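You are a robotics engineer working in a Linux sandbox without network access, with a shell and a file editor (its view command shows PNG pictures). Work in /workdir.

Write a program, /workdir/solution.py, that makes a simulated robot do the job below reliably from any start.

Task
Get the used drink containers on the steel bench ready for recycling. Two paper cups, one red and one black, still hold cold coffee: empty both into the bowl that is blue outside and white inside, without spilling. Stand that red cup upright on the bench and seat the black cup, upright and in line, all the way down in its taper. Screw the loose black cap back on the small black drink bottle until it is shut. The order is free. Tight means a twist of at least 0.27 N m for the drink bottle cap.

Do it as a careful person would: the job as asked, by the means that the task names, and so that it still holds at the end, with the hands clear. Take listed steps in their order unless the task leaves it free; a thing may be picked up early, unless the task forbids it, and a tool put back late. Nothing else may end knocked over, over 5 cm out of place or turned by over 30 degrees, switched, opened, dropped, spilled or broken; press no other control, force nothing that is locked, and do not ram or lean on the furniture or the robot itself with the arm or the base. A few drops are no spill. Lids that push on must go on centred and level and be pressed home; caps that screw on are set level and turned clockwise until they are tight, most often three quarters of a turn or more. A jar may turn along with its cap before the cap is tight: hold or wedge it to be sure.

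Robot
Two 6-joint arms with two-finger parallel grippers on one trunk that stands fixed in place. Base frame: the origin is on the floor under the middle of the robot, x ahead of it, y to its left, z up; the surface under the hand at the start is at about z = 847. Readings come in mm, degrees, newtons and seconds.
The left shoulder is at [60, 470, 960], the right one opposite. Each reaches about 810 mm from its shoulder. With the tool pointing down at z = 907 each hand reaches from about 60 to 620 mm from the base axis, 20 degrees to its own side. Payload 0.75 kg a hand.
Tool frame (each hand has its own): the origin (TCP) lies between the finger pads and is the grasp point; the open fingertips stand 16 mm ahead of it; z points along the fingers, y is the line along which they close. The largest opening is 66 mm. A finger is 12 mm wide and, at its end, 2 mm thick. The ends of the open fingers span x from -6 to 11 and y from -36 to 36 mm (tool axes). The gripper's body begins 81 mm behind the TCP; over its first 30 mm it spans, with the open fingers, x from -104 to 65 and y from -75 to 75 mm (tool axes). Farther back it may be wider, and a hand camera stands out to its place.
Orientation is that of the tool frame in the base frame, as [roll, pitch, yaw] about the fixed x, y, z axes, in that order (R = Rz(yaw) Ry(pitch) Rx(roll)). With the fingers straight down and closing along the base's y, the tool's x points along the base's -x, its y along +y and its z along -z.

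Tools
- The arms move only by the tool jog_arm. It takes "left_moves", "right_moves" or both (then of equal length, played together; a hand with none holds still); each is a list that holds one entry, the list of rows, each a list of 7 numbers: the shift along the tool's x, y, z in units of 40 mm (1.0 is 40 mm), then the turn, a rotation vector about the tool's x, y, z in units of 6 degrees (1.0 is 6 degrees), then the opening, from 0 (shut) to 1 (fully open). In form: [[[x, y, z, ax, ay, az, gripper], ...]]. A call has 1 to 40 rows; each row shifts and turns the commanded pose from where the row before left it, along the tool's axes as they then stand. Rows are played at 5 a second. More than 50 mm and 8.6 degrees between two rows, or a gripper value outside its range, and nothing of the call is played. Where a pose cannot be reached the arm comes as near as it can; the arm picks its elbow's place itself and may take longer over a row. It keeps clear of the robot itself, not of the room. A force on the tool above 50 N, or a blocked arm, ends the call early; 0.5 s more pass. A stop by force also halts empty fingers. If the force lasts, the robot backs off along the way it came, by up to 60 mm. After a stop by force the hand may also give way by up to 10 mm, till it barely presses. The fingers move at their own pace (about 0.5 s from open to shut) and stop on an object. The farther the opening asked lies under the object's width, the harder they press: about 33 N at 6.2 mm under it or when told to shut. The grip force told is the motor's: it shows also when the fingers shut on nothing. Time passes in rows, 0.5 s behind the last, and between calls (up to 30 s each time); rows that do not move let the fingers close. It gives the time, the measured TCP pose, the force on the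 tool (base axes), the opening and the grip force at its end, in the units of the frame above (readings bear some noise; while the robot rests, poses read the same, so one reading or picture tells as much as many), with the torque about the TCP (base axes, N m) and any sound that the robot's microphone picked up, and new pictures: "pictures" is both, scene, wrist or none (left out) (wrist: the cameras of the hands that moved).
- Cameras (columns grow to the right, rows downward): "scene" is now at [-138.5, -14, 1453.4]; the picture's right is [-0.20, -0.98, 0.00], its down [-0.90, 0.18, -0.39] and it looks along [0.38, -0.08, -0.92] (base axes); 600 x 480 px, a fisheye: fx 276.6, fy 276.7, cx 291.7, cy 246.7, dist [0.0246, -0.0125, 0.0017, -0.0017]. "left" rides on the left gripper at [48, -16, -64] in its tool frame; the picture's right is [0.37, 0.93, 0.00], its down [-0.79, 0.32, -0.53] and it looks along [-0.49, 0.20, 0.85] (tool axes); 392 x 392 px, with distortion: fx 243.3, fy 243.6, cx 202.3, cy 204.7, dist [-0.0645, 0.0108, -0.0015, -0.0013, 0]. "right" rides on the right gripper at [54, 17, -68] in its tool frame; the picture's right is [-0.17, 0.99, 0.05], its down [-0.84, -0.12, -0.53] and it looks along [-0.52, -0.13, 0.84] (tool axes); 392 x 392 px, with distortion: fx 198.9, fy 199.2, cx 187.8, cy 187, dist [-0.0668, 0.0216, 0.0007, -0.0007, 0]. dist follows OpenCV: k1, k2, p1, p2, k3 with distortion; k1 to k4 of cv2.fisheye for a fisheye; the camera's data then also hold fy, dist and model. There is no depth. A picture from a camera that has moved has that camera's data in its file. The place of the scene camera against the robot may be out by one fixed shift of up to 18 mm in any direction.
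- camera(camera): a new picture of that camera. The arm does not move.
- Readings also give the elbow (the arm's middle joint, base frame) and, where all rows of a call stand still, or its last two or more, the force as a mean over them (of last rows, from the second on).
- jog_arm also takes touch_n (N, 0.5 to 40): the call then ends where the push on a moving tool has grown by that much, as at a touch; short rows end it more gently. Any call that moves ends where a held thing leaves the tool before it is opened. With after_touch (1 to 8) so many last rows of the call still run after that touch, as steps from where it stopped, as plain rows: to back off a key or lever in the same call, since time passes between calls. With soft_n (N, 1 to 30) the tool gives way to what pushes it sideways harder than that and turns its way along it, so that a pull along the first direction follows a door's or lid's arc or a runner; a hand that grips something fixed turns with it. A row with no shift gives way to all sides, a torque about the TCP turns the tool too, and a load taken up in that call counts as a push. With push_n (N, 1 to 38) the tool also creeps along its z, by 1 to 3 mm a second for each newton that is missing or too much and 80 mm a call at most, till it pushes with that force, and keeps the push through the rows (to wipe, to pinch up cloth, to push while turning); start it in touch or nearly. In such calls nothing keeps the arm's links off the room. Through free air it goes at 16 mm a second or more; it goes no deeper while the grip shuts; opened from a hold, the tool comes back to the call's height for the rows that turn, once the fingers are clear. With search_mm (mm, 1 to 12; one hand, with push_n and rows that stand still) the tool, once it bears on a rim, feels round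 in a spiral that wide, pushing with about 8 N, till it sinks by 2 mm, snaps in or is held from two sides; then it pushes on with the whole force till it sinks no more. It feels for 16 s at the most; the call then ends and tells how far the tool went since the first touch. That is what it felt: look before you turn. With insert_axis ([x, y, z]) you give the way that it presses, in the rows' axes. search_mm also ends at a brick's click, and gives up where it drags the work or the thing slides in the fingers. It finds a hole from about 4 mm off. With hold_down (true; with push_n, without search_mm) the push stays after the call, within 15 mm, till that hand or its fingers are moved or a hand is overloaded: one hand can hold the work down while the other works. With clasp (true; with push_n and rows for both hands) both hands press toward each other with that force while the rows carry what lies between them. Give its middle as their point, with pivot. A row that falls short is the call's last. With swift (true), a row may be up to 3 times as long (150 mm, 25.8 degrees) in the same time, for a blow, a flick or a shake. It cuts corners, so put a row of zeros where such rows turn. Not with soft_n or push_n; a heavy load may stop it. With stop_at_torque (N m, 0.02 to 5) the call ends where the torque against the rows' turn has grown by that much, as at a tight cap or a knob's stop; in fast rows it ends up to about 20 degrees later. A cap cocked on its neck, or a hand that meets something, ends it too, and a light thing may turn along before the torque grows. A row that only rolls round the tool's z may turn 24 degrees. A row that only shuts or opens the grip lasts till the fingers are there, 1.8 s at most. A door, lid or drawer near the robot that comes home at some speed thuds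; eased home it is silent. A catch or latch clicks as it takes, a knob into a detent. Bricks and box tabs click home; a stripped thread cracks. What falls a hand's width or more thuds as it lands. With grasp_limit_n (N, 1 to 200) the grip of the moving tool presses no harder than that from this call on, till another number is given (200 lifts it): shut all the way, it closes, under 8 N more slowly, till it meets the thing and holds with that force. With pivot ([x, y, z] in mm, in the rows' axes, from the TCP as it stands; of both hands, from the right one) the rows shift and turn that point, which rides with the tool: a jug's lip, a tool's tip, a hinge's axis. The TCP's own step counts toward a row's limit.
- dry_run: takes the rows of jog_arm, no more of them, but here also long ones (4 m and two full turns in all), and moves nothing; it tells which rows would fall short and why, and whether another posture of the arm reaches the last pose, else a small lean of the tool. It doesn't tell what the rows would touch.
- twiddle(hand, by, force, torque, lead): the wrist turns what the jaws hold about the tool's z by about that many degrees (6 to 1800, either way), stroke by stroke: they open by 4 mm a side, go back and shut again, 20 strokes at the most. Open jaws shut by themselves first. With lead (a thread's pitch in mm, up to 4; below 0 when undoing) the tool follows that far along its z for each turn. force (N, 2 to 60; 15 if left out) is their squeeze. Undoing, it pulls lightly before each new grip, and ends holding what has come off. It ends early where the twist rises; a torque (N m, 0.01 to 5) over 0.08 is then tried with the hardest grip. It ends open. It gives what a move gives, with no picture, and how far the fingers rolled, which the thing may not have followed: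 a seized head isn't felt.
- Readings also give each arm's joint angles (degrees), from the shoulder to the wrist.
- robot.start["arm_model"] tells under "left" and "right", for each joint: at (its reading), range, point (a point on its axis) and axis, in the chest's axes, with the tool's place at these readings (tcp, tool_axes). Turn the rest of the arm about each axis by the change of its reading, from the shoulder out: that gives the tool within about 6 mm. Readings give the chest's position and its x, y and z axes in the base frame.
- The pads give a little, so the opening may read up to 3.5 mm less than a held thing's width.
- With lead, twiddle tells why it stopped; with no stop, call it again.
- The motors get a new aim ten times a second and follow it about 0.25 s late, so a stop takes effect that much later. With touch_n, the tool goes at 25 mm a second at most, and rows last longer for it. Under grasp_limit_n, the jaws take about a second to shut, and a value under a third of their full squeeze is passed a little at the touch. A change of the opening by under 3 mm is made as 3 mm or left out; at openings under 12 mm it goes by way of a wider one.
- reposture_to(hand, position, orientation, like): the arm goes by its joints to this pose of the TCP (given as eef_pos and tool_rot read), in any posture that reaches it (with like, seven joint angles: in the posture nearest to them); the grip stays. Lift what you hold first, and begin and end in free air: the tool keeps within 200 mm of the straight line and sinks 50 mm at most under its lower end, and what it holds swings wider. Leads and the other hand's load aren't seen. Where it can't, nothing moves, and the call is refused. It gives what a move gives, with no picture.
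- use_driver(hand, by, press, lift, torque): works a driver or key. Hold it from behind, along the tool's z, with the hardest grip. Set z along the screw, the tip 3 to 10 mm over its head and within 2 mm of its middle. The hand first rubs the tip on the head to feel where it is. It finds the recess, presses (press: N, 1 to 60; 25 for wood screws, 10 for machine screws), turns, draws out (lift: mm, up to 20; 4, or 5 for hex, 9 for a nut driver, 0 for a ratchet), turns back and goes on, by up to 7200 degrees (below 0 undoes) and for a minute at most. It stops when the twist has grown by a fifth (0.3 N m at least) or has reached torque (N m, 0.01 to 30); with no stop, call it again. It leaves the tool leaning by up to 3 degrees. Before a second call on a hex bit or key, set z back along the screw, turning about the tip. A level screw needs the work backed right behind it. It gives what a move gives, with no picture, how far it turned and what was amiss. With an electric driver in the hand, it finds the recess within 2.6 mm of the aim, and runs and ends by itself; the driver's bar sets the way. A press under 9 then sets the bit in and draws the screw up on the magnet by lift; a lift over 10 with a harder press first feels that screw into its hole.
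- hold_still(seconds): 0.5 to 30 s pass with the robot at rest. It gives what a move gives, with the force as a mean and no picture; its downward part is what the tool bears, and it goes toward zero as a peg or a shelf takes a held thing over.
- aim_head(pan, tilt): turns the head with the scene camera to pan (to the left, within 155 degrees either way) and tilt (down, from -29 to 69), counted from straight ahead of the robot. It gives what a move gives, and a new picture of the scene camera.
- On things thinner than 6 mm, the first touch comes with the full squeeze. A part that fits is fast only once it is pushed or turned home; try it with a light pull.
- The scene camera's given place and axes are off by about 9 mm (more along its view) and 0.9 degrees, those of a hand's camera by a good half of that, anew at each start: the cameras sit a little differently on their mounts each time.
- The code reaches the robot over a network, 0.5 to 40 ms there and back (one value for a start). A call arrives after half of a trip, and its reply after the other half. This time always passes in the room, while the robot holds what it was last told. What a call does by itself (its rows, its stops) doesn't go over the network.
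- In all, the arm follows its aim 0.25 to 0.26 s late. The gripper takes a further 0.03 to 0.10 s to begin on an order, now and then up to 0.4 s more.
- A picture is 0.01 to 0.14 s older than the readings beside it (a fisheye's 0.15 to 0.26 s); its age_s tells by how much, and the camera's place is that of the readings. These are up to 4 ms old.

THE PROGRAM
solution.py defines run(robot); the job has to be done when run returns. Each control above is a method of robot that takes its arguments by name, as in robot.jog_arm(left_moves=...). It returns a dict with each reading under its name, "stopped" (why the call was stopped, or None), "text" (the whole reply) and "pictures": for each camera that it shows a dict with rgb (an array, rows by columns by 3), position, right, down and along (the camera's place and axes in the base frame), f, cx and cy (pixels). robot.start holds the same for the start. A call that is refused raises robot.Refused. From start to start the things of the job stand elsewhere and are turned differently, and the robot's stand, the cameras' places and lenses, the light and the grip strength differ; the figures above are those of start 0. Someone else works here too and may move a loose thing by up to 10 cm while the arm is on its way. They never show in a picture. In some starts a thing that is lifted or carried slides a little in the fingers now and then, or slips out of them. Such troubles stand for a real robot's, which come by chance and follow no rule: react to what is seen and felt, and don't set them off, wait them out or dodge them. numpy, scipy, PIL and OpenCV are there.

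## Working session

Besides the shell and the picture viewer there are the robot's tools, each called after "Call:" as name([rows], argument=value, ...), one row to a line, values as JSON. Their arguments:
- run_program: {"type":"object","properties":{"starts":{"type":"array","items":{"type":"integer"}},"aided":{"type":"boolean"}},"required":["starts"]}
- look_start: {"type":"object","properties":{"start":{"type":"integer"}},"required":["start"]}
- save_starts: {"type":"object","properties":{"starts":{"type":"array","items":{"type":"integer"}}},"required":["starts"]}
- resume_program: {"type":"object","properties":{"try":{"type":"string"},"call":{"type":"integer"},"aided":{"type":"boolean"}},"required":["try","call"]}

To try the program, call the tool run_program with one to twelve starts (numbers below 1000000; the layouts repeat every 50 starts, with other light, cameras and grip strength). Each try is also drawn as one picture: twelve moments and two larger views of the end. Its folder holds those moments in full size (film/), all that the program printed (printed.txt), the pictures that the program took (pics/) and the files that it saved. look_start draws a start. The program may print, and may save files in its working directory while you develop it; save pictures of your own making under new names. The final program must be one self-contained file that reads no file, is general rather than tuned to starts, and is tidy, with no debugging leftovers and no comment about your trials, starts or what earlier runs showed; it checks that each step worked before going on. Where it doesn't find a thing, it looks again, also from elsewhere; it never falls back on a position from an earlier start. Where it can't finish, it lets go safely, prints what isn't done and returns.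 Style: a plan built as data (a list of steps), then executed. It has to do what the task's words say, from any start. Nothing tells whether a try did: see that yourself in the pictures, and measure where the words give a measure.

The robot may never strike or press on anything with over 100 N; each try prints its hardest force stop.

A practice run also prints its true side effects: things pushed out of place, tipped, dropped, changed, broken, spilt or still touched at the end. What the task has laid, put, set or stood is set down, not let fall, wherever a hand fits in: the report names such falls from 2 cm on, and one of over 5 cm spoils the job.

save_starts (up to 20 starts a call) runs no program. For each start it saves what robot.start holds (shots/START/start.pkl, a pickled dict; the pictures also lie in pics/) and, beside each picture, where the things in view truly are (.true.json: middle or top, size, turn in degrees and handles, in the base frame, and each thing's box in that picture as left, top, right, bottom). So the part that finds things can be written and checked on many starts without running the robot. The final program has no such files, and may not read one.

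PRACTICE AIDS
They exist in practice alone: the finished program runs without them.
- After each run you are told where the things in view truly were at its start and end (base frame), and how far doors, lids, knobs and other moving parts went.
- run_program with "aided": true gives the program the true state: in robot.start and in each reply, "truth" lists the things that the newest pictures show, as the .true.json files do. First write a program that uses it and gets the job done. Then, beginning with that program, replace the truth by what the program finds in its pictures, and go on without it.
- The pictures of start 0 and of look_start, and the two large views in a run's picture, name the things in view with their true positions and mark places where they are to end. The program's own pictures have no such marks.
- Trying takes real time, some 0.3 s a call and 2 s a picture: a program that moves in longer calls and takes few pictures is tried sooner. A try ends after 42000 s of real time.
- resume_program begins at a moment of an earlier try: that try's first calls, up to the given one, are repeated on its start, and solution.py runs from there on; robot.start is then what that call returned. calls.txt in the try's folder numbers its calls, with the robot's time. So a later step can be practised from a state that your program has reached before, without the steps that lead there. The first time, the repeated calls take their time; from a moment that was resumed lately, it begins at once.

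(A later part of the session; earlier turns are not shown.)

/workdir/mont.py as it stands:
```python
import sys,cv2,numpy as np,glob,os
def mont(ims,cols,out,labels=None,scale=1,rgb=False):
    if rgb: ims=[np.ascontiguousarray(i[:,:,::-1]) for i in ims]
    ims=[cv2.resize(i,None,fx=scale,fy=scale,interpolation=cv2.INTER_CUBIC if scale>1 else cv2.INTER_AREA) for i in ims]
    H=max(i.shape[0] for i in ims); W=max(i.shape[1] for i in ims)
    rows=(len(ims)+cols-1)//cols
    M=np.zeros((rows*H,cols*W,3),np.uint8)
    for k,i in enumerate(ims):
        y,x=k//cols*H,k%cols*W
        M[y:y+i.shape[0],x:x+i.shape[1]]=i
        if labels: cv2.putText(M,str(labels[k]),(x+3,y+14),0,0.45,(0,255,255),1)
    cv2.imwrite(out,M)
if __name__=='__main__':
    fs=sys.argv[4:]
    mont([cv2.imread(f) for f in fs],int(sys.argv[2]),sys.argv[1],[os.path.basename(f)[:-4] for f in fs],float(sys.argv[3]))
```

```bash
cd /workdir && cat src/c_world.py src/e_rig.py
```

```text
# ---------------------------------------------------------------- what is known

@dataclass
class Reading:
    pose: Pose
    joints: np.ndarray
    gap: float
    squeeze: float = 0.0
    twist: float = 0.0


def read_arms(reply):
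    def read(hand):
        roll, pitch, yaw = reply[f"{hand}_tool_rot"]
        pose = Pose(np.array(reply[f"{hand}_eef_pos"]), turn(Z * yaw) @ turn(Y * pitch) @ turn(X * roll))
        return Reading(pose, np.delete(reply[f"{hand}_joint angles"], 2), reply[f"{hand}_finger_gap"],
                       reply[f"{hand}_finger_force"], -pose.axis @ reply[f"{hand}_moment"])

    return {hand: read(hand) for hand in HANDS}


SLACK = np.array([0.18, 0.2, 0.2, 0.3, 0.3, 0.3])
DOUBTS = {"scene": [10] * 3 + [0.8] * 3, "bench": [8], **{name: [0, 0] for name in SHAPES},
          **{(hand, "joints"): [0.45] * 3 + [2.6] * 3 for hand in HANDS},
          **{(hand, "shift"): [9, 7, 5] for hand in HANDS},
          **{(hand, "slack"): SLACK for hand in HANDS}}
NOMINAL_BENCH = 850.0
FAIR_AGREEMENT = 0.55
CLOSE_UP = 115.0
RACK_HEIGHT = 135.0


class World:
    """A Kalman filter over the errors of the scene camera and the arms, the bench's height and the things' places.

    An arm is off by a fixed angle in each joint, a fixed shift, and some slack that changes as it moves.
    """

    def __init__(self, readings):
        ends = np.cumsum([len(doubt) for doubt in DOUBTS.values()])
        self.part = {key: slice(end - len(doubt), end) for (key, doubt), end in zip(DOUBTS.items(), ends)}
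        self.P = np.diag(np.concatenate(list(DOUBTS.values())) ** 2.0)
        self.x = np.zeros(len(self.P))
        self.x[self.part["bench"]] = NOMINAL_BENCH
        self.readings, self.mounts, self.held = readings, {}, {}
        self.rack, self.blocked = np.r_[Z, 0][None], []
        self.shapes, self.standing, self.redness = dict(SHAPES), [], {name: [] for name in SHAPES}

    @property
    def bench(self):
        return self.x[self.part["bench"]][0]

    def place(self, name, x=None):
        x = self.x if x is None else x
        return np.r_[x[self.part[name]], x[self.part["bench"]]]

    def errors(self, hand, x=None):
        """By how much an arm's joints and its place are truly off their readings."""
        x = self.x if x is None else x
        return x[self.part[hand, "joints"]] + x[self.part[hand, "slack"]], x[self.part[hand, "shift"]]

    def tool(self, hand, readings=None, x=None):
        reading = (readings or self.readings)[hand]
        offsets, shift = self.errors(hand, x)
        told, true = links(hand, reading.joints)[2], links(hand, reading.joints + offsets)[2]
        return (true @ told.inverse() @ reading.pose).shifted(shift)

    def joints_for(self, hand, pose):
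        """The joint readings at which the tool truly has this pose, or None."""
        offsets, shift = self.errors(hand)
        q = solve_joints(hand, pose.shifted(-shift))
        return None if q is None else q - offsets

    def tool_at(self, hand, q):
        offsets, shift = self.errors(hand)
        return links(hand, q + offsets)[2].shifted(shift)

    def balls(self, hand, q, gap):
        offsets, shift = self.errors(hand)
        return arm_balls(hand, *links(hand, q + offsets), gap) + np.r_[shift, 0]

    def camera(self, view, x=None):
        if view.camera in HANDS:
            return self.tool(view.camera, view.readings, x) @ self.mounts[view.camera]
        error = (self.x if x is None else x)[self.part["scene"]]
        return view.told @ Pose(error[:3], turn(error[3:]))

    def fade(self, key, kept, doubt):
        """Keep only a share of what is known about a part of the state."""
        part = self.part[key]
        self.x[part] *= kept
        self.P[part] *= kept
        self.P[:, part] *= kept
        self.P[part, part] += (1 - kept ** 2) * np.diag(np.square(doubt))

    def follow(self, readings):
        for hand in HANDS:
            moved = np.abs(readings[hand].joints - self.readings[hand].joints).max()
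            self.fade((hand, "slack"), np.exp(-np.sqrt(moved / 40)), SLACK)
        self.readings = readings

    def put(self, name, place, doubt):
        self.fade(name, 0, [doubt] * 2)
        self.x[self.part[name]] = place[:2]
        self.standing = [other for other in SHAPES if other == name or other in self.standing]

    def loosen(self, name, doubt):
        """Allow for a thing having been nudged."""
        self.P[self.part[name], self.part[name]] += np.eye(2) * doubt ** 2

    def forget(self, name):
        self.standing = [other for other in self.standing if other != name]

    def stands_at(self, name, place):
        return name in self.standing and np.linalg.norm(self.place(name) - place) < 15

    def has_room(self, name, spot):
        return all(np.linalg.norm(flat(spot - self.place(other))) > self.shapes[name].radius + self.shapes[other].radius + 20
                   for other in self.standing if other != name)

    def carrier(self, name):
        return next((hand for hand, load in self.held.items() if load[0] == name), None)

    def imagined(self, places):
        """This world with empty hands and some things elsewhere, or gone if their place is None."""
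        other = copy.copy(self)
        other.x, other.P, other.held = self.x.copy(), self.P.copy(), {}
        for name, place in places.items():
            other.forget(name)
            if place is not None:
                other.put(name, place, 1.0)
        return other

    def mask(self, view, name=None, point=None):
        """The part of a picture in which nothing else hides what lies as far off as that point."""
        to_camera = self.camera(view).inverse()
        depth = np.inf if point is None else np.linalg.norm(to_camera(point))
        things = [(other, upright(self.place(other))) for other in self.standing]
        things += [(other, self.tool(hand, view.readings) @ grip) for hand, (other, grip) in self.held.items()]
        solids = [to_camera(pose(self.shapes[other].rings())) for other, pose in things
                  if other != name and np.linalg.norm(to_camera(pose(self.shapes[other].middle))) < depth]
        balls = []
        for hand, reading in view.readings.items():
            tool = to_camera @ self.tool(hand, view.readings)
            solids += [tool(finger_corners(reading.gap, side, (0, 30, 50, 60, 70))) for side in (-1, 1)]
            if hand != view.camera:
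                body = self.balls(hand, reading.joints, reading.gap)[FINGER_BALLS:]
                balls += [(c, r) for c, r in zip(to_camera(body[:, :3]), body[:, 3])
                          if depth > CLOSE_UP or np.linalg.norm(c) < depth]
        return view.open_mask(solids, balls)

    def sight(self, view, name):
        """Learn from a standing thing in a picture. Gives over 0 if it is seen, under 0 if missed, 0 if hidden."""
        shape = self.shapes[name]

        def expected(x):
            return self.camera(view, x).inverse() @ upright(self.place(name, x))

        def offset(other):
            return np.r_[other(shape.middle) - pose(shape.middle), np.degrees(np.cross(pose.axis, other.axis))]

        pose = expected(self.x)
        eye, middle = pose.inverse().p, pose(shape.middle)
        elevation = 90 - angle_between(eye, Z)
        if angle_between(middle, Z) > 60 or elevation > shape.steepest_view:
            return 0.0
        mask = self.mask(view, name, self.place(name) + shape.middle)
        if sample(mask, view.pixels(pose(shape.outline(eye, 40)[0]))).mean() < 0.45:
            return 0.0
        J = np.column_stack([offset(expected(self.x + 0.01 * e)) / 0.01 for e in np.eye(len(self.x))])
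        spread = J @ self.P @ J.T
        fit = fit_thing(view, mask, shape, pose, spread[:3, :3])
        suits, red = looks(view, mask, shape, fit.pose)
        noise = fit.covariance + np.diag([0.5 ** 2 + (0.002 * np.linalg.norm(middle)) ** 2] * 3 + [1.5 ** 2] * 3)
        noise[:3, :3] += 0.02 ** 2 * np.outer(middle, middle)
        noise *= 30 if elevation < shape.mirrored_under else shape.vagueness
        weight, miss = np.linalg.inv(spread + noise), offset(fit.pose)
        trace("sight", view, name, shape, fit, pose, mask, suits, red, miss, miss @ weight @ miss)  # DEV
        if not suits or fit.agreement < FAIR_AGREEMENT or fit.seen < 0.35 or miss @ weight @ miss > 25:
            return -0.2
        gain = self.P @ J.T @ weight
        self.x, self.P = self.x + gain @ miss, self.P - gain @ J @ self.P
        self.P = (self.P + self.P.T) / 2
        self.redness[name].append(red)
        return (fit.agreement - FAIR_AGREEMENT + 0.05) * fit.seen

    def sight_in_hand(self, view, name, grip):
        """How a thing sits in the fingers, from their camera's picture; None if it isn't seen there."""
        shape, mount = self.shapes[name], self.mounts[view.camera]
        mask = self.mask(view, name, (self.tool(view.camera) @ grip)(shape.middle))
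        best = FAIR_AGREEMENT, None
        for doubt, play, leans, favour in ((0.4, 0.3, [0], 0.15), (2.5, 1.0, [0], 0.0), (5.0, 1.0, shape.swings, -0.1)):
            for lean, give in itertools.product(leans, shape.gives):
                pose, pinch = mount.inverse() @ grip.turned(turn(Y * lean), Z), np.eye(3) - give * np.outer(grip.R[1], grip.R[1])
                fit = fit_thing(view, mask, shape, pose, np.eye(3) * doubt ** 2, pinch, play)
                if fit.seen > 0.2 and fit.agreement > max(FAIR_AGREEMENT, best[0] - favour):
                    best = fit.agreement + favour, mount @ fit.pose
                    chosen = fit, doubt  # DEV
            if best[0] > 0.88:
                break
        trace("sight", view, name, shape, chosen[0], mount.inverse() @ grip, mask, True, 0, np.r_[best[1](shape.middle) - grip(shape.middle), turn_vector(swing(grip.axis, best[1].axis))], -chosen[1]) if best[1] else trace("UNSEEN in hand", name)  # DEV
        return best[1]

    def sight_mouth(self, view, near):
        """The place of the bottle whose open mouth a hand's camera sees from above; None if it doesn't."""
        camera, expected = self.camera(view), near + Z * BOTTLE.height
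        fit = fit_thing(view, self.mask(view, "bottle", expected), MOUTH, camera.inverse() @ upright(expected), np.eye(3) * 9)
        miss = camera(fit.pose.p) - expected
        trace("sight", view, "mouth", MOUTH, fit, camera.inverse() @ upright(expected), None, True, 0, miss, 0)  # DEV
        return near + flat(miss) if fit.agreement > 0.7 and fit.seen > 0.4 and abs(miss[2]) < 12 else None

    def rim_spacing(self, view):
        """How far the rims of the stacked cups lie apart, by the dark band between them; infinite if it isn't seen."""
        lower_rim = self.camera(view).inverse() @ upright(self.place("red cup") + Z * (CUP.height + 2))
        mask = self.mask(view, "red cup", self.place("red cup") + CUP_STACK.middle)
        spacings = NESTED_CUP + np.arange(-6, 20, 2)
        bands = [replace(CUP, profile=((25.3, 0), (CUP.radius, spacing))) for spacing in spacings]
        scores = np.array([fit_thing(view, mask, band, lower_rim, np.eye(3) * 4, play=0.5).agreement for band in bands])
        return np.median(spacings[scores > scores.max() - 0.08]) if scores.max() > 0.62 else np.inf

    def shows_coffee(self, view, name):
        """Whether a picture from above shows a dark pool in the mouth of a standing cup."""
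        shape, place = self.shapes[name], self.place(name)
        mouth = place + shape.surface(shape.height, np.arange(0, 2 * np.pi, 0.3)) * [0.75, 0.75, 1]
        shades = colours_within(view, self.mask(view, name, place), self.camera(view).inverse()(mouth))[:, RED]
        trace("coffee", len(shades), len(shades) and np.mean(shades < 0.35 * np.percentile(shades, 90)))  # DEV
        return len(shades) > 60 and np.mean(shades < 0.35 * np.percentile(shades, 90)) > 0.15

    def study(self, view):
        """Learn from a picture, follow up things that have moved, and give the names of those that it shows."""
        scores = {name: self.sight(view, name) for name in self.standing}
        for name in [name for name in scores if scores[name] < 0]:
            place = self.place(name)
            if self.find(name, [view], place):
                scores[name] = 1
            elif self.bareness(view, self.mask(view, name), place, np.array([0.8, 1]) * self.shapes[name].radii[0]) > 0.9:
                self.forget(name)
        return [name for name in scores if scores[name] > 0]

    def bareness(self, view, mask, place, radii):
        """The share of these circles round a place that a picture shows as plain bench, of all that it shows."""
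        radius, radians = grid(radii, np.arange(0, 2 * np.pi, 0.15)).T
        points = place + np.column_stack([radius * np.cos(radians), radius * np.sin(radians), 0 * radius])
        pixels = view.pixels(self.camera(view).inverse()(points))
        seen = sample(mask, pixels)
        return (sample(view.plain, pixels) * seen).sum() / max(seen.sum(), 0.3 * len(seen))

    def candidates(self, name, view, near):
        """Places where a picture shows the thing's outline, with plain bench round it and no other thing."""
        shape, mask, camera = self.shapes[name], self.mask(view, name), self.camera(view)
        region = (np.array([520, 0, self.bench]), (312, 480)) if near is None else (near, (96, 96))
        for place in search_bench(view, mask, shape, camera, *region):
            room = min((np.linalg.norm(place - self.place(other)) - self.shapes[other].radii[0] - shape.radii[0]
                        for other in self.standing if other != name), default=0)
            beside = mask * view.open_mask([camera.inverse()(place + shape.rings())])
            if 0 <= room < 400 and self.bareness(view, beside, place, shape.radius + np.array([8, 16, 24])) > 0.5:
                yield place

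    def find(self, name, views, near=None):
        """Search the pictures for a thing, and put it where they bear it out best."""
        best, tried = (0.12, None), []
        for view in views:
            for place in itertools.islice(self.candidates(name, view, near), 6):
                if any(np.linalg.norm(place - p) < 20 for p in tried):
                    continue
                tried.append(place)
                trial = copy.deepcopy(self)
                trial.put(name, place, 15.0)
                merit = sum(trial.sight(v, name) for v in sorted(views, key=lambda v: v is not view))
                trace("candidate", name, trial.place(name), merit)  # DEV
                if merit > best[0]:
                    best = merit, trial
        if best[1]:
            vars(self).update(vars(best[1]))
        return best[1] is not None

    def find_rack(self, view):
        """Put planes round the wire dish rack, the one other tall thing within the arms' reach."""
        wires, to_camera = view.wirework(self.mask(view)), self.camera(view).inverse()
        cells = grid(np.arange(300, 1200, 6), np.arange(-700, 700, 6), [self.bench]).reshape(150, -1, 3)
        covered = np.min([sample(wires, view.pixels(to_camera(cells + Z * h))) for h in (16, 110)], axis=0) > 0.5
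        if covered.sum() > 300:
            self.rack = ConvexHull(np.vstack([cells[covered], cells[covered] + Z * RACK_HEIGHT])).equations

    def from_rack(self, points):
        return (points @ self.rack[:, :3].T + self.rack[:, 3]).max(-1)

    def sort_cups(self):
        """Give the redder cup the name of the red one."""
        if np.mean(self.redness["red cup"]) < np.mean(self.redness["black cup"]):
            for table in (self.part, self.redness):
                table["red cup"], table["black cup"] = table["black cup"], table["red cup"]

    def learn_mount(self, hand, views):
        """Find where a hand's camera sits, from pictures of the open fingers before changing grounds."""
        view = views[-1]
        told = view.readings[hand].pose.inverse() @ view.told
        fit = fit_mount(view, np.mean([v.planes[1] for v in views], axis=0), told, view.readings[hand].gap)
        trace("mount", hand, fit.agreement, fit.pose.inverse().p - told.p)  # DEV
        self.mounts[hand] = fit.pose.inverse() if fit.agreement > FAIR_AGREEMENT else told


# ---------------------------------------------------------------- looking round

def about_shoulder(hand, inward, reach, height, pitch, splay=0.0):
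    """A tool pose, with the arm swung so far toward the middle and the fingers so much less."""
    heading = -SIDE[hand] * inward
    return Pose(flat(shoulder(hand)) + turn(Z * heading) @ X * reach + Z * height,
                tool_axes(heading + SIDE[hand] * splay, pitch))


PARKED = (0, 240, 1157, 90)
LOOKOUTS = ((50, 340, 1130, 88), (66, 390, 1090, 68, 30), (35, 430, 1110, 80, -30))


class Rig:
    """The robot, with what is known of its world."""

    def __init__(self, robot):
        self.robot, self.world = robot, World(read_arms(robot.start))
        self.arms = {hand: Arm(self, hand) for hand in HANDS}
        self.homes, self.bare_spots = {}, []

    def call(self, control, **arguments):
        reply = getattr(self.robot, control)(**arguments)
        self.world.follow(read_arms(reply))
        trace("call", control, arguments, reply)  # DEV
        return reply

    def check_loads(self):
        """Notice a thing that has left the fingers: they have closed as far as they were told, without a push."""
        for hand, (name, grip) in self.world.held.items():
            arm = self.arms[hand]
            slack = arm.reading.gap < arm.opening * FULL_GAP + 1 and arm.reading.squeeze < 0.7
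            if slack or arm.reading.gap < 1.1 * self.world.shapes[name].radius:
                del self.world.held[hand]
                self.world.put(name, (arm.pose @ grip).p, 15.0)
                raise Trouble(f"the {name} slipped out of the {hand} hand")

    def picture(self, camera):
        return View(camera, self.robot.camera(camera=camera)["pictures"][camera], self.world.readings)

    def look(self, camera):
        """Take a picture and learn from it; gives the standing things that it shows."""
        return self.world.study(self.picture(camera))

    def park(self, hand):
        arm, parked = self.arms[hand], about_shoulder(hand, *PARKED)
        if arm.pose.apart(parked)[0] > 50:
            arm.travel(parked)
            arm.reset_command()

    def at_rest(self, places):
        """The world as it would be with both arms parked and some things elsewhere."""
        world = self.world.imagined(places)
        poses = {hand: about_shoulder(hand, *PARKED) for hand in HANDS}
        world.readings = {hand: Reading(pose, solve_joints(hand, pose), FULL_GAP) for hand, pose in poses.items()}
        return world

    def pictures_from_lookouts(self, hand):
        views = []
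        for lookout in LOOKOUTS:
            with contextlib.suppress(Trouble):
                self.arms[hand].travel(about_shoulder(hand, *lookout))
            views.append(self.picture(hand))
        self.park(hand)
        return views

    def locate(self, *names):
        """Bring the places of these things up to date, looking for lost ones from all sides; gives the overview."""
        world, overview = self.world, self.picture("scene")
        world.study(overview)
        for name in names:
            if name in world.standing or world.find(name, [overview], world.place(name)):
                continue
            views = [view for hand in HANDS if hand not in world.held
                     for view in self.pictures_from_lookouts(hand)] + [self.picture("scene")]
            if not world.find(name, views):
                raise Trouble(f"the {name} is nowhere to be seen")
        self.note_bare_spots(overview)
        return overview

    def note_bare_spots(self, overview):
        """List the places, among those where the things were found, at which the bench is plain."""
        area = cv2.convexHull(np.array([home[:2] for home in self.homes.values()], np.float32))
        mask = cv2.erode(self.world.mask(overview), np.ones((7, 7)))
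        self.bare_spots = []
        for spot in grid(np.arange(250, 700, 25), np.arange(-350, 351, 25), [self.world.bench]):
            outside = -cv2.pointPolygonTest(area, spot[:2].tolist(), True)
            radii = np.arange(3, np.clip(38 + outside, 32, 55), 4)
            if outside < 75 and self.world.bareness(overview, mask, spot, radii) > 0.97:
                self.bare_spots.append(spot)

    def free_spots(self, name, world):
        """The places at which a thing has room to stand."""
        return [spot for spot in [world.place(name)] + self.bare_spots if world.has_room(name, spot)]

    def survey(self):
        """Find all things, and learn from them how the arms and cameras truly stand."""
        world = self.world
        for hand in HANDS:
            self.park(hand)
        overview = View("scene", self.call("aim_head", pan=0, tilt=42)["pictures"]["scene"], world.readings)
        for name in SHAPES:
            if name != "cap" and name not in world.standing:
                world.find(name, [overview])
        views = []
        for hand in HANDS:
            at_start = View(hand, self.robot.start["pictures"][hand], read_arms(self.robot.start))
            own = self.pictures_from_lookouts(hand) + [at_start]
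            world.learn_mount(hand, own)
            views += own
        now = world.readings
        for view in views:
            world.follow(view.readings)
            for name in world.standing:
                world.sight(view, name)
        world.follow(now)
        for name in SHAPES:
            if name not in world.standing and not world.find(name, [overview] + views):
                raise Trouble(f"the {name} is nowhere to be seen")
        world.sort_cups()
        world.find_rack(overview)
        self.homes = {name: world.place(name) for name in SHAPES}
```

```bash
cd /workdir && cat src/d_motion.py
```

```text
# ---------------------------------------------------------------- planning ways

LOWEST = np.array([-100, -85, 32, -165, 17, -168])
HIGHEST = np.array([130, 62, 160, 165, 120, 168])
EASE = np.array([10, 10, 15, 12, 9, 10])


def cheapest(options):
    """The option with the least cost, which comes first in each."""
    return min(options, key=first)


def cheapest_refined(options, refine):
    """The cheapest refine(option), tried in the order of the rough costs for as long as these leave hope."""
    best = np.inf, None
    for option in sorted(options, key=first):
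        if option[0] >= best[0] - 0.1:
            break
        best = cheapest([best, refine(*option)])
    return best


def straight(a, b):
    distance, angle = a.apart(b)
    return [a.toward(b, part) for part in np.linspace(0, 1, int(max(distance / 15, angle / 4)) + 2)]


class Planner:
    """Judges poses and ways of one arm and its load among the bench, the rack, the things and the other arm."""

    def __init__(self, world, hand, ignore=(), load=None):
        self.world, self.hand = world, hand
        self.discs = np.vstack([[0, 0, 0, 0]] + [world.shapes[name].discs() + np.r_[world.place(name), 0]
                                                 for name in world.standing if name not in ignore])
        other = world.readings[OTHER[hand]]
        self.other = world.balls(OTHER[hand], other.joints, other.gap)
        self.gap, self.load, self.up = FULL_GAP, np.zeros((0, 3)), None
        load = load or world.held.get(hand)
        if load:
            shape, grip = world.shapes[load[0]], load[1]
            self.gap, self.load, self.up = 2 * shape.radius, grip(shape.rings()), grip.axis

    def clearance(self, q):
        """The room that is left at these joint angles; the body of the arm needs more than fingers and load."""
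        balls = self.world.balls(self.hand, q, self.gap)
        balls[FINGER_BALLS:, 3] += 6
        body = balls[FINGER_BALLS:]
        to_room = (np.minimum(body[:, 2] - self.world.bench, self.world.from_rack(body[:, :3]) - 8) - body[:, 3]).min()
        balls = np.vstack([balls, np.column_stack([self.world.tool_at(self.hand, q)(self.load), 0 * self.load[:, 0]])])
        away = balls[:, None, :3] - self.discs[:, :3]
        beside = np.maximum(np.hypot(away[..., 0], away[..., 1]) - self.discs[:, 3], 0)
        to_things = np.minimum(np.hypot(beside, away[..., 2]).min(1), self.world.from_rack(balls[:, :3]) + 20)
        to_arm = (np.linalg.norm(balls[:, None, :3] - self.other[:, :3], axis=2) - self.other[:, 3]).min(1)
        return min(to_room, (np.minimum(to_things, to_arm) - balls[:, 3]).min())

    def joints(self, poses, lowest=LOWEST, highest=HIGHEST):
        """Joint angles for each pose, or None if one of them isn't comfortably in reach."""
        path = []
        for pose in poses:
            q = self.world.joints_for(self.hand, pose)
            if q is None or (q < lowest).any() or (q > highest).any():
                return None
            path.append(q)

    def cost(self, *poses):
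        """Small for poses with room to spare, also in the joints; infinite if one can't be taken."""
        path = self.joints(poses)
        room = -1 if path is None else min(map(self.clearance, path))
        if room < 0 or any(max(a.apart(b)) < 15 for a in poses for b in self.world.blocked):
            return np.inf
        return np.exp(-np.minimum(path - LOWEST, HIGHEST - path) / EASE).max(0).sum() + 2 * np.exp(-room / 9)

    def sweep(self, a, b):
        """Poses along the way of the joints, kept at an even height and with the load upright."""
        ends = [self.world.joints_for(self.hand, pose) for pose in (a, b)]
        if ends[0] is None or ends[1] is None:
            return [a, b]
        poses = []
        for part in np.linspace(0, 1, int(np.abs(ends[1] - ends[0]).max() / 3) + 2):
            pose = self.world.tool_at(self.hand, ends[0] + part * (ends[1] - ends[0]))
            pose = pose.shifted(Z * (a.toward(b, part).p - pose.p))
            poses.append(pose if self.up is None else pose.turned(swing(pose.R @ self.up, Z), pose.p))
        return poses

    def raised(self, pose, height):
        """A pose lifted to a height, and drawn in toward the shoulder if the arm is too short for that."""
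        rise = max(height - pose.p[2], 0)
        pose = pose.shifted(Z * rise)
        return pose if self.joints([pose]) is not None else pose.shifted(unit(flat(shoulder(self.hand) - pose.p)) * rise / 2)

    def crossings(self, a, b):
        """Ways between two poses: straight, as the joints swing, and bowed to either side."""
        line, aside = straight(a, b), unit(np.cross(Z, b.p - a.p))
        bulges = np.sin(np.linspace(0, np.pi, len(line)))
        return [line, self.sweep(a, b)] + [[pose.shifted(aside * width * bulge) for pose, bulge in zip(line, bulges)]
                                           for width in (-90, 90) if a.apart(b)[0] > 120]

    def route(self, start, goal):
        """Joint angles along a free way that rises no higher than needed, or None."""
        now = self.world.joints_for(self.hand, start)
        if now is None:
            return None
        needed, limits = min(4.0, self.clearance(now) - 2), (np.minimum(LOWEST, now) - 3, np.maximum(HIGHEST, now) + 3)
        low, high = sorted((start.p[2], goal.p[2]))
        best = np.inf, None
        for rise in sorted((0, 30, 60, 100, 140, 190, 240, high - low)):
            if best[0] < rise / 150:
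                break
            a, b = self.raised(start, low + rise), self.raised(goal, low + rise)
            for detour, across in enumerate(self.crossings(a, b)):
                path = self.joints((straight(start, a) + across + straight(b, goal))[3:], *limits)
                if path is not None and np.abs(np.diff(path, axis=0)).max() < 25:
                    room = np.array([self.clearance(q) for q in path])
                    if room.min() >= min(needed, room[-1]):
                        best = cheapest([best, (np.exp(-room / 10).sum() + rise / 150 + detour / 20, path)])
        return best[1]


# ---------------------------------------------------------------- moving

BRISK, GENTLE, CREEP = 26.0, 13.0, 5.0
FINE = np.array([0.1, 0.1, 0.12, 0.35, 0.25, 0.5])


def friction_lead(hand, q, sense):
    """How far the command must run ahead of joints that move in these senses."""
    wrist_reach = np.linalg.norm(flat(links(hand, q)[1] - shoulder(hand)))
    return np.where(sense > 0, [0.1, -0.15, -0.05, 0.15, 0.05, 0.15], [-0.1, -wrist_reach / 205, -0.75, -0.15, -0.25, -0.15])


def rows_between(a, b, opening):
    distance, angle = a.apart(b)
    count = int(max(distance / 48, angle / 8.3)) + 1
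    poses = [a.toward(b, part) for part in np.linspace(0, 1, count + 1)]
    steps = [before.inverse() @ after for before, after in zip(poses, poses[1:])]
    return [np.r_[step.p / 40, turn_vector(step.R) / 6, opening].tolist() for step in steps]


class Arm:
    """Moves one arm so that its tool truly gets to the poses that are asked."""

    def __init__(self, rig, hand):
        self.rig, self.world, self.hand = rig, rig.world, hand
        self.command, self.opening = self.reading.pose, 1.0
        self.sense, self.trim = np.ones(6), np.zeros(6)
        self.engaged = None

    @property
    def reading(self):
        return self.world.readings[self.hand]

    @property
    def pose(self):
        return self.world.tool(self.hand)

    @property
    def wound(self):
        """How far the last joint is turned, clockwise as seen along the fingers."""
        return -SIDE[self.hand] * self.reading.joints[5]

    def reset_command(self):
        """Make the commanded pose a known one again. The arm must be in free air."""
        pose, like = self.reading.pose, solve_joints(self.hand, self.reading.pose)
        with contextlib.suppress(self.rig.robot.Refused):
            self.rig.call("reposture_to", hand=self.hand, position=pose.p.tolist(), like=np.insert(like, 2, 0).tolist(),
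                          orientation=Rotation.from_matrix(pose.R).as_euler("xyz", degrees=True).tolist())
            self.command, self.trim = pose, np.zeros(6)

    def play(self, rows, **options):
        """Play rows; gives the reply if they were cut short."""
        for begin in range(0, len(rows), 40):
            reply = self.rig.call("jog_arm", **{f"{self.hand}_moves": [rows[begin:begin + 40]]}, **options)
            cut_short = reply["stopped"] or "out of reach" in reply["text"]
            if cut_short:
                self.command = self.reading.pose
            self.rig.check_loads()
            if cut_short:
                return reply
        return None

    def aim(self, path, **options):
        """Go through joint angles, a row for each."""
        rows, last = [], self.reading.joints
        for q in path:
            self.sense = np.where(np.abs(q - last) > 0.06, np.sign(q - last), self.sense)
            command = links(self.hand, q + self.trim + friction_lead(self.hand, q, self.sense))[2]
            rows += rows_between(self.command, command, self.opening)
            self.command, last = command, q
        return self.play(rows, **options)

    def drive(self, path, pace, **options):
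        """Follow joint angles at about this many mm a row, easing in and out."""
        path = np.vstack([self.reading.joints, path])
        poses = [links(self.hand, q)[2] for q in path]
        steps = [max(*np.multiply(a.apart(b), (1, 4)), 2 * np.abs(turned).max(), 1e-6)
                 for a, b, turned in zip(poses, poses[1:], np.diff(path, axis=0))]
        run = np.r_[0, np.cumsum(steps)]
        speeds = np.convolve(np.ones(int(run[-1] / pace) + 1), np.ones(3 if run[-1] > 2 * pace else 1))
        stops = run[-1] * np.cumsum(speeds) / speeds.sum()
        return self.aim(np.column_stack([np.interp(stops, run, q) for q in path.T]), **options)

    def path_through(self, poses):
        path = [self.world.joints_for(self.hand, pose) for pose in poses]
        if any(q is None for q in path):
            raise Trouble(f"the {self.hand} arm can't reach far enough")
        return path

    def slide(self, *goals, pace=CREEP, **options):
        """Go straight from pose to pose."""
        poses = [pose for a, b in zip((self.pose,) + goals, goals) for pose in straight(a, b)[1:]]
        return self.drive(self.path_through(poses), pace, **options)

    def travel(self, goal, ignore=()):
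        """Go to a pose round whatever is in the way."""
        for pace in (GENTLE if self.hand in self.world.held else BRISK, GENTLE, CREEP):
            path = Planner(self.world, self.hand, ignore).route(self.pose, goal)
            if path is None:
                raise Trouble(f"there is no free way for the {self.hand} arm")
            self.trim *= 0.5
            if not self.drive(path, pace):
                return
        raise Trouble(f"the {self.hand} arm is held up")

    def move_to(self, goal, within=1.3):
        """Go straight to a pose near by, and work off what friction leaves of the move."""
        start = self.pose
        self.slide(goal)
        for corrections in range(8):
            distance, angle = self.pose.apart(goal)
            trace("settle", self.hand, self.pose.p - goal.p, angle, self.trim)  # DEV
            if max(distance, angle) < within:
                break
            if corrections >= 2 and distance > 6.5:
                self.world.blocked.append(goal)
                self.trim = np.zeros(6)
                self.slide(start)
                raise Trouble(f"something is in the way of the {self.hand} hand")
            miss = self.path_through([goal])[0] - self.reading.joints
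            miss *= np.abs(miss) > FINE
            gain = np.where(np.sign(miss) == self.sense, 0.7, 0.4)
            self.trim = np.clip(self.trim + np.clip(gain * miss, -0.6, 0.6), -1.5, 1.5)
            self.aim([self.reading.joints + miss])

    def set_gap(self, gap, **options):
        self.opening = float(np.clip(gap / FULL_GAP, 0, 1))
        self.play([[0.0] * 6 + [self.opening]] * 2, **options)

    def roll(self, angle, about, sink=0.0, step=8.0, **options):
        """Turn about a line along the tool's z, and follow that line by sink."""
        count = int(np.ceil(abs(angle) / step))
        rest = upright([0, 0, 0])
        row = rest.turned(turn(Z * angle / count), about).shifted(Z * sink / count)
        for _ in range(count):
            self.command = self.command @ row
        return self.play(rows_between(rest, row, self.opening) * count, **options)
```

```bash
cd /workdir; grep -n "step" runs/031_start57/out.txt | cut -c1-100; n=$(grep -n "set the cap" runs/031_start57/out.txt | head -1 | cut -d: -f1); tail -n +$n runs/031_start57/out.txt | cut -c1-180 | head -70
```

```text
STEP 124 set the cap on the bottle
  c125 picture v43 scene
    sight v43 scene bowl ag 0.90 seen 1.00 chi 2 [-0.5 -3.4 -0.7  4.4  1.0 -1.1]  
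    sight v43 scene bottle ag 1.00 seen 1.00 chi 0 [ 0.2  0.5  0.4 -0.6  0.2 -0.3]  
    sight v43 scene red cup ag 0.79 seen 1.00 chi 0 [ 0.3 -0.1 -1.2  0.1  0.4 -0.4]  
    sight v43 scene cap ag 1.00 seen 1.00 chi 1 [ 0.2 -0.6  0.4 -0.3 -1.6  1.7]  
EXP moved bottle [-35.5  37.4   0.0]
 shift 4.53 bottle right [ 350.0 -100.0  852.7]
  c126 t247 w1828/39  r 2r  z1155.2 F [-0.6 -0.3  3.4] gap 66.10 0.10  
  c127 t251 w1837/39  r 18r  z1038.6 F [ -9.7 -15.6  -4.0] gap 66.10 0.10  
  c128 picture v44 right
    sight v44 right bottle ag 0.33 seen 0.79 chi 4 [-1.5  4.3 -0.0  1.9 -0.5  2.3] UNSUITED MISS
    sight v44 right bottle ag 0.64 seen 0.93 chi 4 [-3.6 -6.8 -5.9  4.1 -0.6 -1.3]  
    candidate bottle [ 726.0 -133.8  853.2] 0.12
  c129 picture v45 scene
    sight v45 scene bowl ag 0.86 seen 1.00 chi 3 [-1.5 -4.2  0.9  5.1  0.3 -0.4]  
    sight v45 scene red cup ag 0.79 seen 1.00 chi 0 [ 0.4 -0.2 -1.5  0.3  0.3 -0.3]  
    sight v45 scene cap ag 1.00 seen 1.00 chi 2 [ 0.2 -0.6  0.0 -1.8 -3.1  3.4]  
 Trouble the right hand can't get at the bottle
  c130 t256 w1849/40  r 18r  z1152.6 F [ -8.0   0.8 -11.9] gap 66.10 0.00  
  c131 t256 w1850/40 reposture_to r 0r {'hand': 'right', 'position': [309.2, -466.7, 1152.6], 'like': [-0.054481679655039326, -18.54619182497304, 0.0, 91.30854340806303, 1.05989844
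STEP 131 set the cap on the bottle
  c132 picture v46 scene
    sight v46 scene bowl ag 0.86 seen 1.00 chi 2 [-1.1 -3.0  0.3  4.2  0.4 -0.5]  
    sight v46 scene bottle ag 0.57 seen 1.00 chi 12 [  1.7 -10.5  -3.8  -6.6   1.1  -1.1] UNSUITED MISS
    sight v46 scene red cup ag 0.82 seen 1.00 chi 0 [ 0.4 -0.2 -1.1  0.3  0.3 -0.3]  
    sight v46 scene cap ag 1.00 seen 1.00 chi 1 [ 0.2 -0.5  0.3 -1.1 -2.3  2.5]  
    sight v46 scene bottle ag 0.64 seen 0.88 chi 7 [ -0.8 -18.4  -1.0  -3.2   0.5  -0.5] UNSUITED MISS
 shift inf 0 0
 Trouble the things can't be brought within reach
STEP 132 set the cap on the bottle
  c133 picture v47 scene
    sight v47 scene bowl ag 0.88 seen 1.00 chi 2 [-1.4 -3.4  0.3  4.7  0.2 -0.3]  
    sight v47 scene bottle ag 0.55 seen 1.00 chi 11 [  1.3 -10.0  -3.9  -6.1   1.3  -1.3] UNSUITED MISS
    sight v47 scene red cup ag 0.76 seen 1.00 chi 0 [ 0.2 -0.2 -1.4  0.2  0.3 -0.4]  
    sight v47 scene cap ag 1.00 seen 1.00 chi 1 [ 0.2 -0.4  0.2 -1.5 -2.2  2.4]  
    sight v47 scene bottle ag 0.62 seen 0.90 chi 8 [ -0.1 -22.7   4.3   1.4   1.0  -1.1] UNSUITED MISS
 shift inf 0 0
 Trouble the things can't be brought within reach
STEP 133 set the cap on the bottle
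  c134 picture v48 scene
    sight v48 scene bowl ag 0.86 seen 1.00 chi 2 [-0.6 -3.2 -0.3  4.6  0.5 -0.7]  
    sight v48 scene bottle ag 0.54 seen 1.00 chi 12 [ 1.4 -9.8 -4.1 -6.2  1.4 -1.4] UNSUITED MISS
    sight v48 scene red cup ag 0.80 seen 1.00 chi 0 [ 0.2 -0.2 -1.6  0.2  0.3 -0.3]  
    sight v48 scene cap ag 1.00 seen 1.00 chi 1 [ 0.2 -0.4  0.3 -0.6 -2.1  2.3]  
    sight v48 scene bottle ag 0.58 seen 0.90 chi 8 [ -0.4 -22.0   3.8   1.1   1.3  -1.4] UNSUITED MISS
 shift inf 0 0
 Trouble the things can't be brought within reach
STEP 134 stand the bottle near its old place
STEP 134 check the result
  c135 picture v49 scene
    sight v49 scene bowl ag 0.90 seen 1.00 chi 2 [ 0.4 -2.9  0.1  4.3  1.1 -1.3]  
    sight v49 scene bottle ag 0.54 seen 1.00 chi 12 [ 1.4 -9.6 -4.2 -6.0  1.5 -1.5] UNSUITED MISS
    sight v49 scene red cup ag 0.79 seen 1.00 chi 0 [ 0.1 -0.1 -1.2 -0.0  0.4 -0.4]  
    sight v49 scene cap ag 1.00 seen 1.00 chi 1 [ 0.2 -0.4  0.3 -0.7 -2.0  2.2]  
    sight v49 scene bottle ag 0.65 seen 0.90 chi 8 [ -0.1 -23.6   5.0  -0.7   0.9  -0.9] UNSUITED MISS
  c136 t264 w1876/44  l 13r  z1129.7 F [ -8.0  10.8 -10.9] gap 66.10 0.00  
  c137 picture v50 left
  c138 t266 w1882/44  l 7r  z1093.5 F [ 0.8 -1.9  6.1] gap 66.10 0.00  
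  c139 picture v51 left
  c140 t269 w1888/44  l 11r  z1110.7 F [-15.7   9.6 -11.4] gap 66.10 0.00  
  c141 picture v52 left
  c142 t272 w1896/44  l 13r  z1155.7 F [13.1 -0.6  8.7] gap 66.10 0.10  
  c143 t273 w1897/44 reposture_to l 0r {'hand': 'left', 'position': [309.1, 474.6, 1155.7], 'like': [-0.0699734234506318, -20.395208329297517, 0.0, 92.33427044458892, -1.2727743374
    sight v50 left bowl ag 0.91 seen 1.00 chi 1 [ 0.4  1.3 -4.9 -3.2 -0.3 -0.3]  
    sight v50 left bottle ag 0.64 seen 0.74 chi 18 [ -2.0 -20.0  -1.0  -2.2   1.4   0.9] UNSUITED MISS
    sight v50 left red cup ag 0.82 seen 1.00 chi 0 [ 1.3 -1.0 -3.0 -0.5  0.1  0.1]  
    sight v50 left bottle ag 0.99 seen 0.90 chi 11 [ 12.2 -29.8 -12.1   3.6   1.0   0.8]  
    candidate bottle [ 587.6 -145.8  853.2] 0.44
    sight v50 left bottle ag 0.91 seen 1.00 chi 84 [ 11.2 -34.2  -2.7 -12.8  -3.5  -2.8]  MISS
```

```bash
cd /workdir && cat dev.py devtail.py build.py | head -220
```

```text
import os; os.environ['OMP_NUM_THREADS']='1'; os.environ['OPENBLAS_NUM_THREADS']='1'
import glob,pickle,sys,time,geo
from mont import mont
exec(''.join(open(f).read() for f in sorted(glob.glob('/workdir/src/*.py'))))
np.set_printoptions(precision=1,suppress=True,linewidth=200,floatmode='fixed')
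EV=[]
def trace(*a): EV.append(a)
def true_places(T):
    o={}
    for t in T:
        n={'used paper cup':'black cup' if 'red cup' in o else 'red cup','used bowl':'bowl','empty drink bottle':'bottle','drink bottle cap':'cap'}.get(t['name'])
        if n: o[n]=np.array(t['centre'],float)-Z*SHAPES[n].height/2
    return o
def draw(view,items,mask=None,k=2):
    im=cv2.resize(view.data['rgb'],None,fx=k,fy=k,interpolation=cv2.INTER_CUBIC)
    if mask is not None: im[cv2.resize(mask,None,fx=k,fy=k)<.5,2]|=96
    for shape,pose,c in items:
        for p in view.pixels(pose(shape.outline(pose.inverse().p,60)[0])): cv2.circle(im,((p+.5)*k-.5).round().astype(int).tolist(),1,c,-1)
    return im
def load(run):
    L=pickle.load(open(f'/workdir/runs/{run}/log.pkl','rb'))
    V=[View(c,d,{h:Reading(Pose(r[0],r[1]),r[2],r[3]) for h,r in R.items()}) for c,d,R,o in L['views']]
    w=World(V[0].readings); w.x=L['x']; w.mounts={h:Pose(*m) for h,m in L['mounts'].items()}
    return L,V,w
def at(L,w,n):
    s=L['snaps'][max(k for k in L['snaps'] if k<=n)]; t=lambda p:Pose(np.array(p[0]),np.array(p[1]))
    w.x,w.P,w.part,w.standing=np.array(s['x']),np.array(s['P']),dict(s['part']),list(s['standing']); w.held={h:(n,t(p)) for h,(n,p) in s['held'].items()}
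    for n,p in s['shapes'].items(): w.shapes[n]=__import__('dataclasses').replace(w.shapes[n],profile=p)


# ================================================================ development only
import pickle, traceback, time, base64, zlib
T0 = time.time()
np.set_printoptions(precision=1, suppress=True, linewidth=200, floatmode='fixed')
OUT = open('out.txt', 'w', buffering=1); DEVS = dict(n=0, views=[], truth=None, calls=[], snaps={})
def say(*a): print(*[f'{x:.2f}' if isinstance(x, (float, np.floating)) else x for x in a], file=OUT)
def trace(kind, *a):
    if kind == 'call':
        c, args, r = a; DEVS['n'] += 1
        h = args.get('hand') or ('left' if 'left_moves' in args else 'right')
        rows = args.get(h + '_moves', [[]])[0]
        text = [l for l in r['text'].split('\n') if l and not re.match(r'(clock|left_|right_|chest|head|left joints|right joints|truth)', l)]
        say(f"  c{DEVS['n']} t{r['clock']:.0f} w{time.time() - T0:.0f}/{time.process_time():.0f} {c if c != 'jog_arm' else ''} {h[0]} {len(rows)}r", {k: v for k, v in args.items() if 'moves' not in k} or '',
            'z%.1f' % r[h + '_eef_pos'][2], 'F', np.array(r[h + '_contact_force']), 'gap', r[h + '_finger_gap'], r[h + '_finger_force'], r['stopped'] or '', ('TEXT ' + ' | '.join(text)) if text else '')
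        DEVS['calls'].append((c, args, {k: v for k, v in r.items() if k != 'pictures'}))
        DEVS['snaps'][DEVS['n']] = snap()
    elif kind == 'sight':
        view, name, shape, fit, pose, mask, suits, red, miss, chi = a
        say(f'    sight v{vid(view)} {view.camera} {name} ag {fit.agreement:.2f} seen {fit.seen:.2f} chi {chi:.0f}', miss, '' if suits else 'UNSUITED', 'MISS' if not suits or chi > 25 or fit.agreement < FAIR_AGREEMENT else '')
        DEVS['views'][vid(view)][1].append((name, view.pixels(pose(shape.outline(pose.inverse().p, 60)[0])), view.pixels(fit.pose(shape.outline(fit.pose.inverse().p, 60)[0]))))
    elif kind == 'looks' or kind == 'candidate' and a[2] <= 0: pass
    elif kind == 'step': DEVS['snaps'][DEVS['n']] = snap(); say('STEP', DEVS['n'], *a)
    elif kind == 'sits':
        T = [t for t in [c for c in DEVS['calls'] if 'clock' in c[2]][-1][2].get('truth', []) if 'paper' in t['name']]
        say(' sits', a[0], *(('TRUE', np.subtract(T[1]['centre'], T[0]['centre']), T[0]['tilt'], T[1]['tilt']) if len(T) == 2 else ()))
    elif any(isinstance(x, Rig) for x in a): say(' ', kind, *[x for x in a if not isinstance(x, Rig)], truth_of('bottle', kind))
    else: say('   ' if kind in ('settle', 'candidate') else '', kind, *a)
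def truth_of(word, kind):
    g = DEVS['rig']
    if 'truth' not in g.robot.start: return ''
    h = next((h for h in HANDS if g.arms[h].engaged == 'bottle'), 'scene'); r = g.robot.camera(camera=h); DEVS['n'] += 1
    T = [t for t in r['truth'] if word in t['name']]; DEVS['calls'].append(('camera', dict(v=vid(View(h, r['pictures'][h], g.world.readings)), kind=kind), dict(truth=r['truth'])))
    return f"v{len(DEVS['views']) - 1} TRUE " + (f"cap-bottle {np.subtract(T[1]['centre'], T[0]['centre'])} yaw {T[0].get('yaw')} {T[1].get('yaw')} tilt {T[0]['tilt']} {T[1]['tilt']} est err {(g.world.place('bottle') - T[0]['centre'] + 81 * Z)}" if len(T) == 2 else '?')
def snap(full=True):
    g = DEVS['rig']; w = g.world; t = lambda p: (p.p.tolist(), p.R.tolist())
    return dict(rack=w.rack.round(4).tolist(), x=w.x.tolist(), P=w.P.tolist(), part=dict(w.part), mounts={h: t(m) for h, m in w.mounts.items()}, standing=list(w.standing), held={h: (n, t(p)) for h, (n, p) in w.held.items()},
                shapes={n: s.profile for n, s in w.shapes.items()}, homes={n: p.tolist() for n, p in g.homes.items()}, spots=np.array(g.bare_spots).round(1).tolist() if full else None, arms={h: (t(a.command), a.opening, a.sense.tolist(), a.trim.tolist(), a.engaged) for h, a in g.arms.items()})
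def restore(g, s):
    w = g.world; t = lambda p: Pose(np.array(p[0]), np.array(p[1]))
    w.x, w.P, w.part, w.standing = np.array(s['x']), np.array(s['P']), s['part'], s['standing']
    w.mounts = {h: t(m) for h, m in s['mounts'].items()}; w.held = {h: (n, t(p)) for h, (n, p) in s['held'].items()}; g.homes = {n: np.array(p) for n, p in s['homes'].items()}
    for n, p in s['shapes'].items(): w.shapes[n] = __import__('dataclasses').replace(w.shapes[n], profile=p)
    for h, a in s['arms'].items(): A = g.arms[h]; A.command, A.opening, A.sense, A.trim = t(a[0]), a[1], np.array(a[2]), np.array(a[3]); A.engaged = a[4]
    w.rack = np.array(s.get('rack', w.rack)); DEVS['n'] = s['n']; g.bare_spots = list(np.array(s['spots']))
def vid(view):
    for i, v in enumerate(DEVS['views']):
        if v[0] is view: return i
    DEVS['views'].append((view, [])); return len(DEVS['views']) - 1
_picture = Rig.picture
def _pic(self, camera):
    v = _picture(self, camera); DEVS['n'] += 1; say(f"  c{DEVS['n']} picture v{vid(v)} {camera}"); return v
Rig.picture = _pic
_init = Rig.__init__
def _ini(self, robot): _init(self, robot); DEVS['rig'] = self; 'RESUME' in globals() and restore(self, pickle.loads(zlib.decompress(base64.b64decode(RESUME))))
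Rig.__init__ = _ini
_run = run
def run(robot):
    try: _run(robot)
    except Exception: say(traceback.format_exc()); print(traceback.format_exc()[-400:])
    finally: pickle.dump(dict(views=[(v.camera, v.data, {h: (r.pose.p, r.pose.R, r.joints, r.gap) for h, r in v.readings.items()}, o) for v, o in DEVS['views']], calls=DEVS['calls'], snaps=DEVS['snaps'], mounts={h: (m.p, m.R) for h, m in DEVS['rig'].world.mounts.items()}, x=DEVS['rig'].world.x), open('log.pkl', 'wb'))
import sys,glob,pickle,base64,zlib
s=''.join(open(f).read() for f in sorted(glob.glob('src/*.py')))
if sys.argv[1]=='final': s=''.join(l for l in s.splitlines(True) if not l.rstrip().endswith('# DEV'))
else:
    for f in sys.argv[2:]:
        if ':' in f:
            r,n=f.split(':'); sn=pickle.load(open(f'runs/{r}/log.pkl','rb'))['snaps'][int(n)]; sn['n']=int(n)
            s+='\nRESUME=%r\n'%base64.b64encode(zlib.compress(pickle.dumps(sn)))
        elif f.isdigit(): s+='\nPLAN=PLAN[%s:]\n'%f
        else: s+=open(f).read()
    s+=open('devtail.py').read()
open('solution.py','w').write(s); compile(s,'s','exec'); print(len(s.splitlines()),'lines')
```

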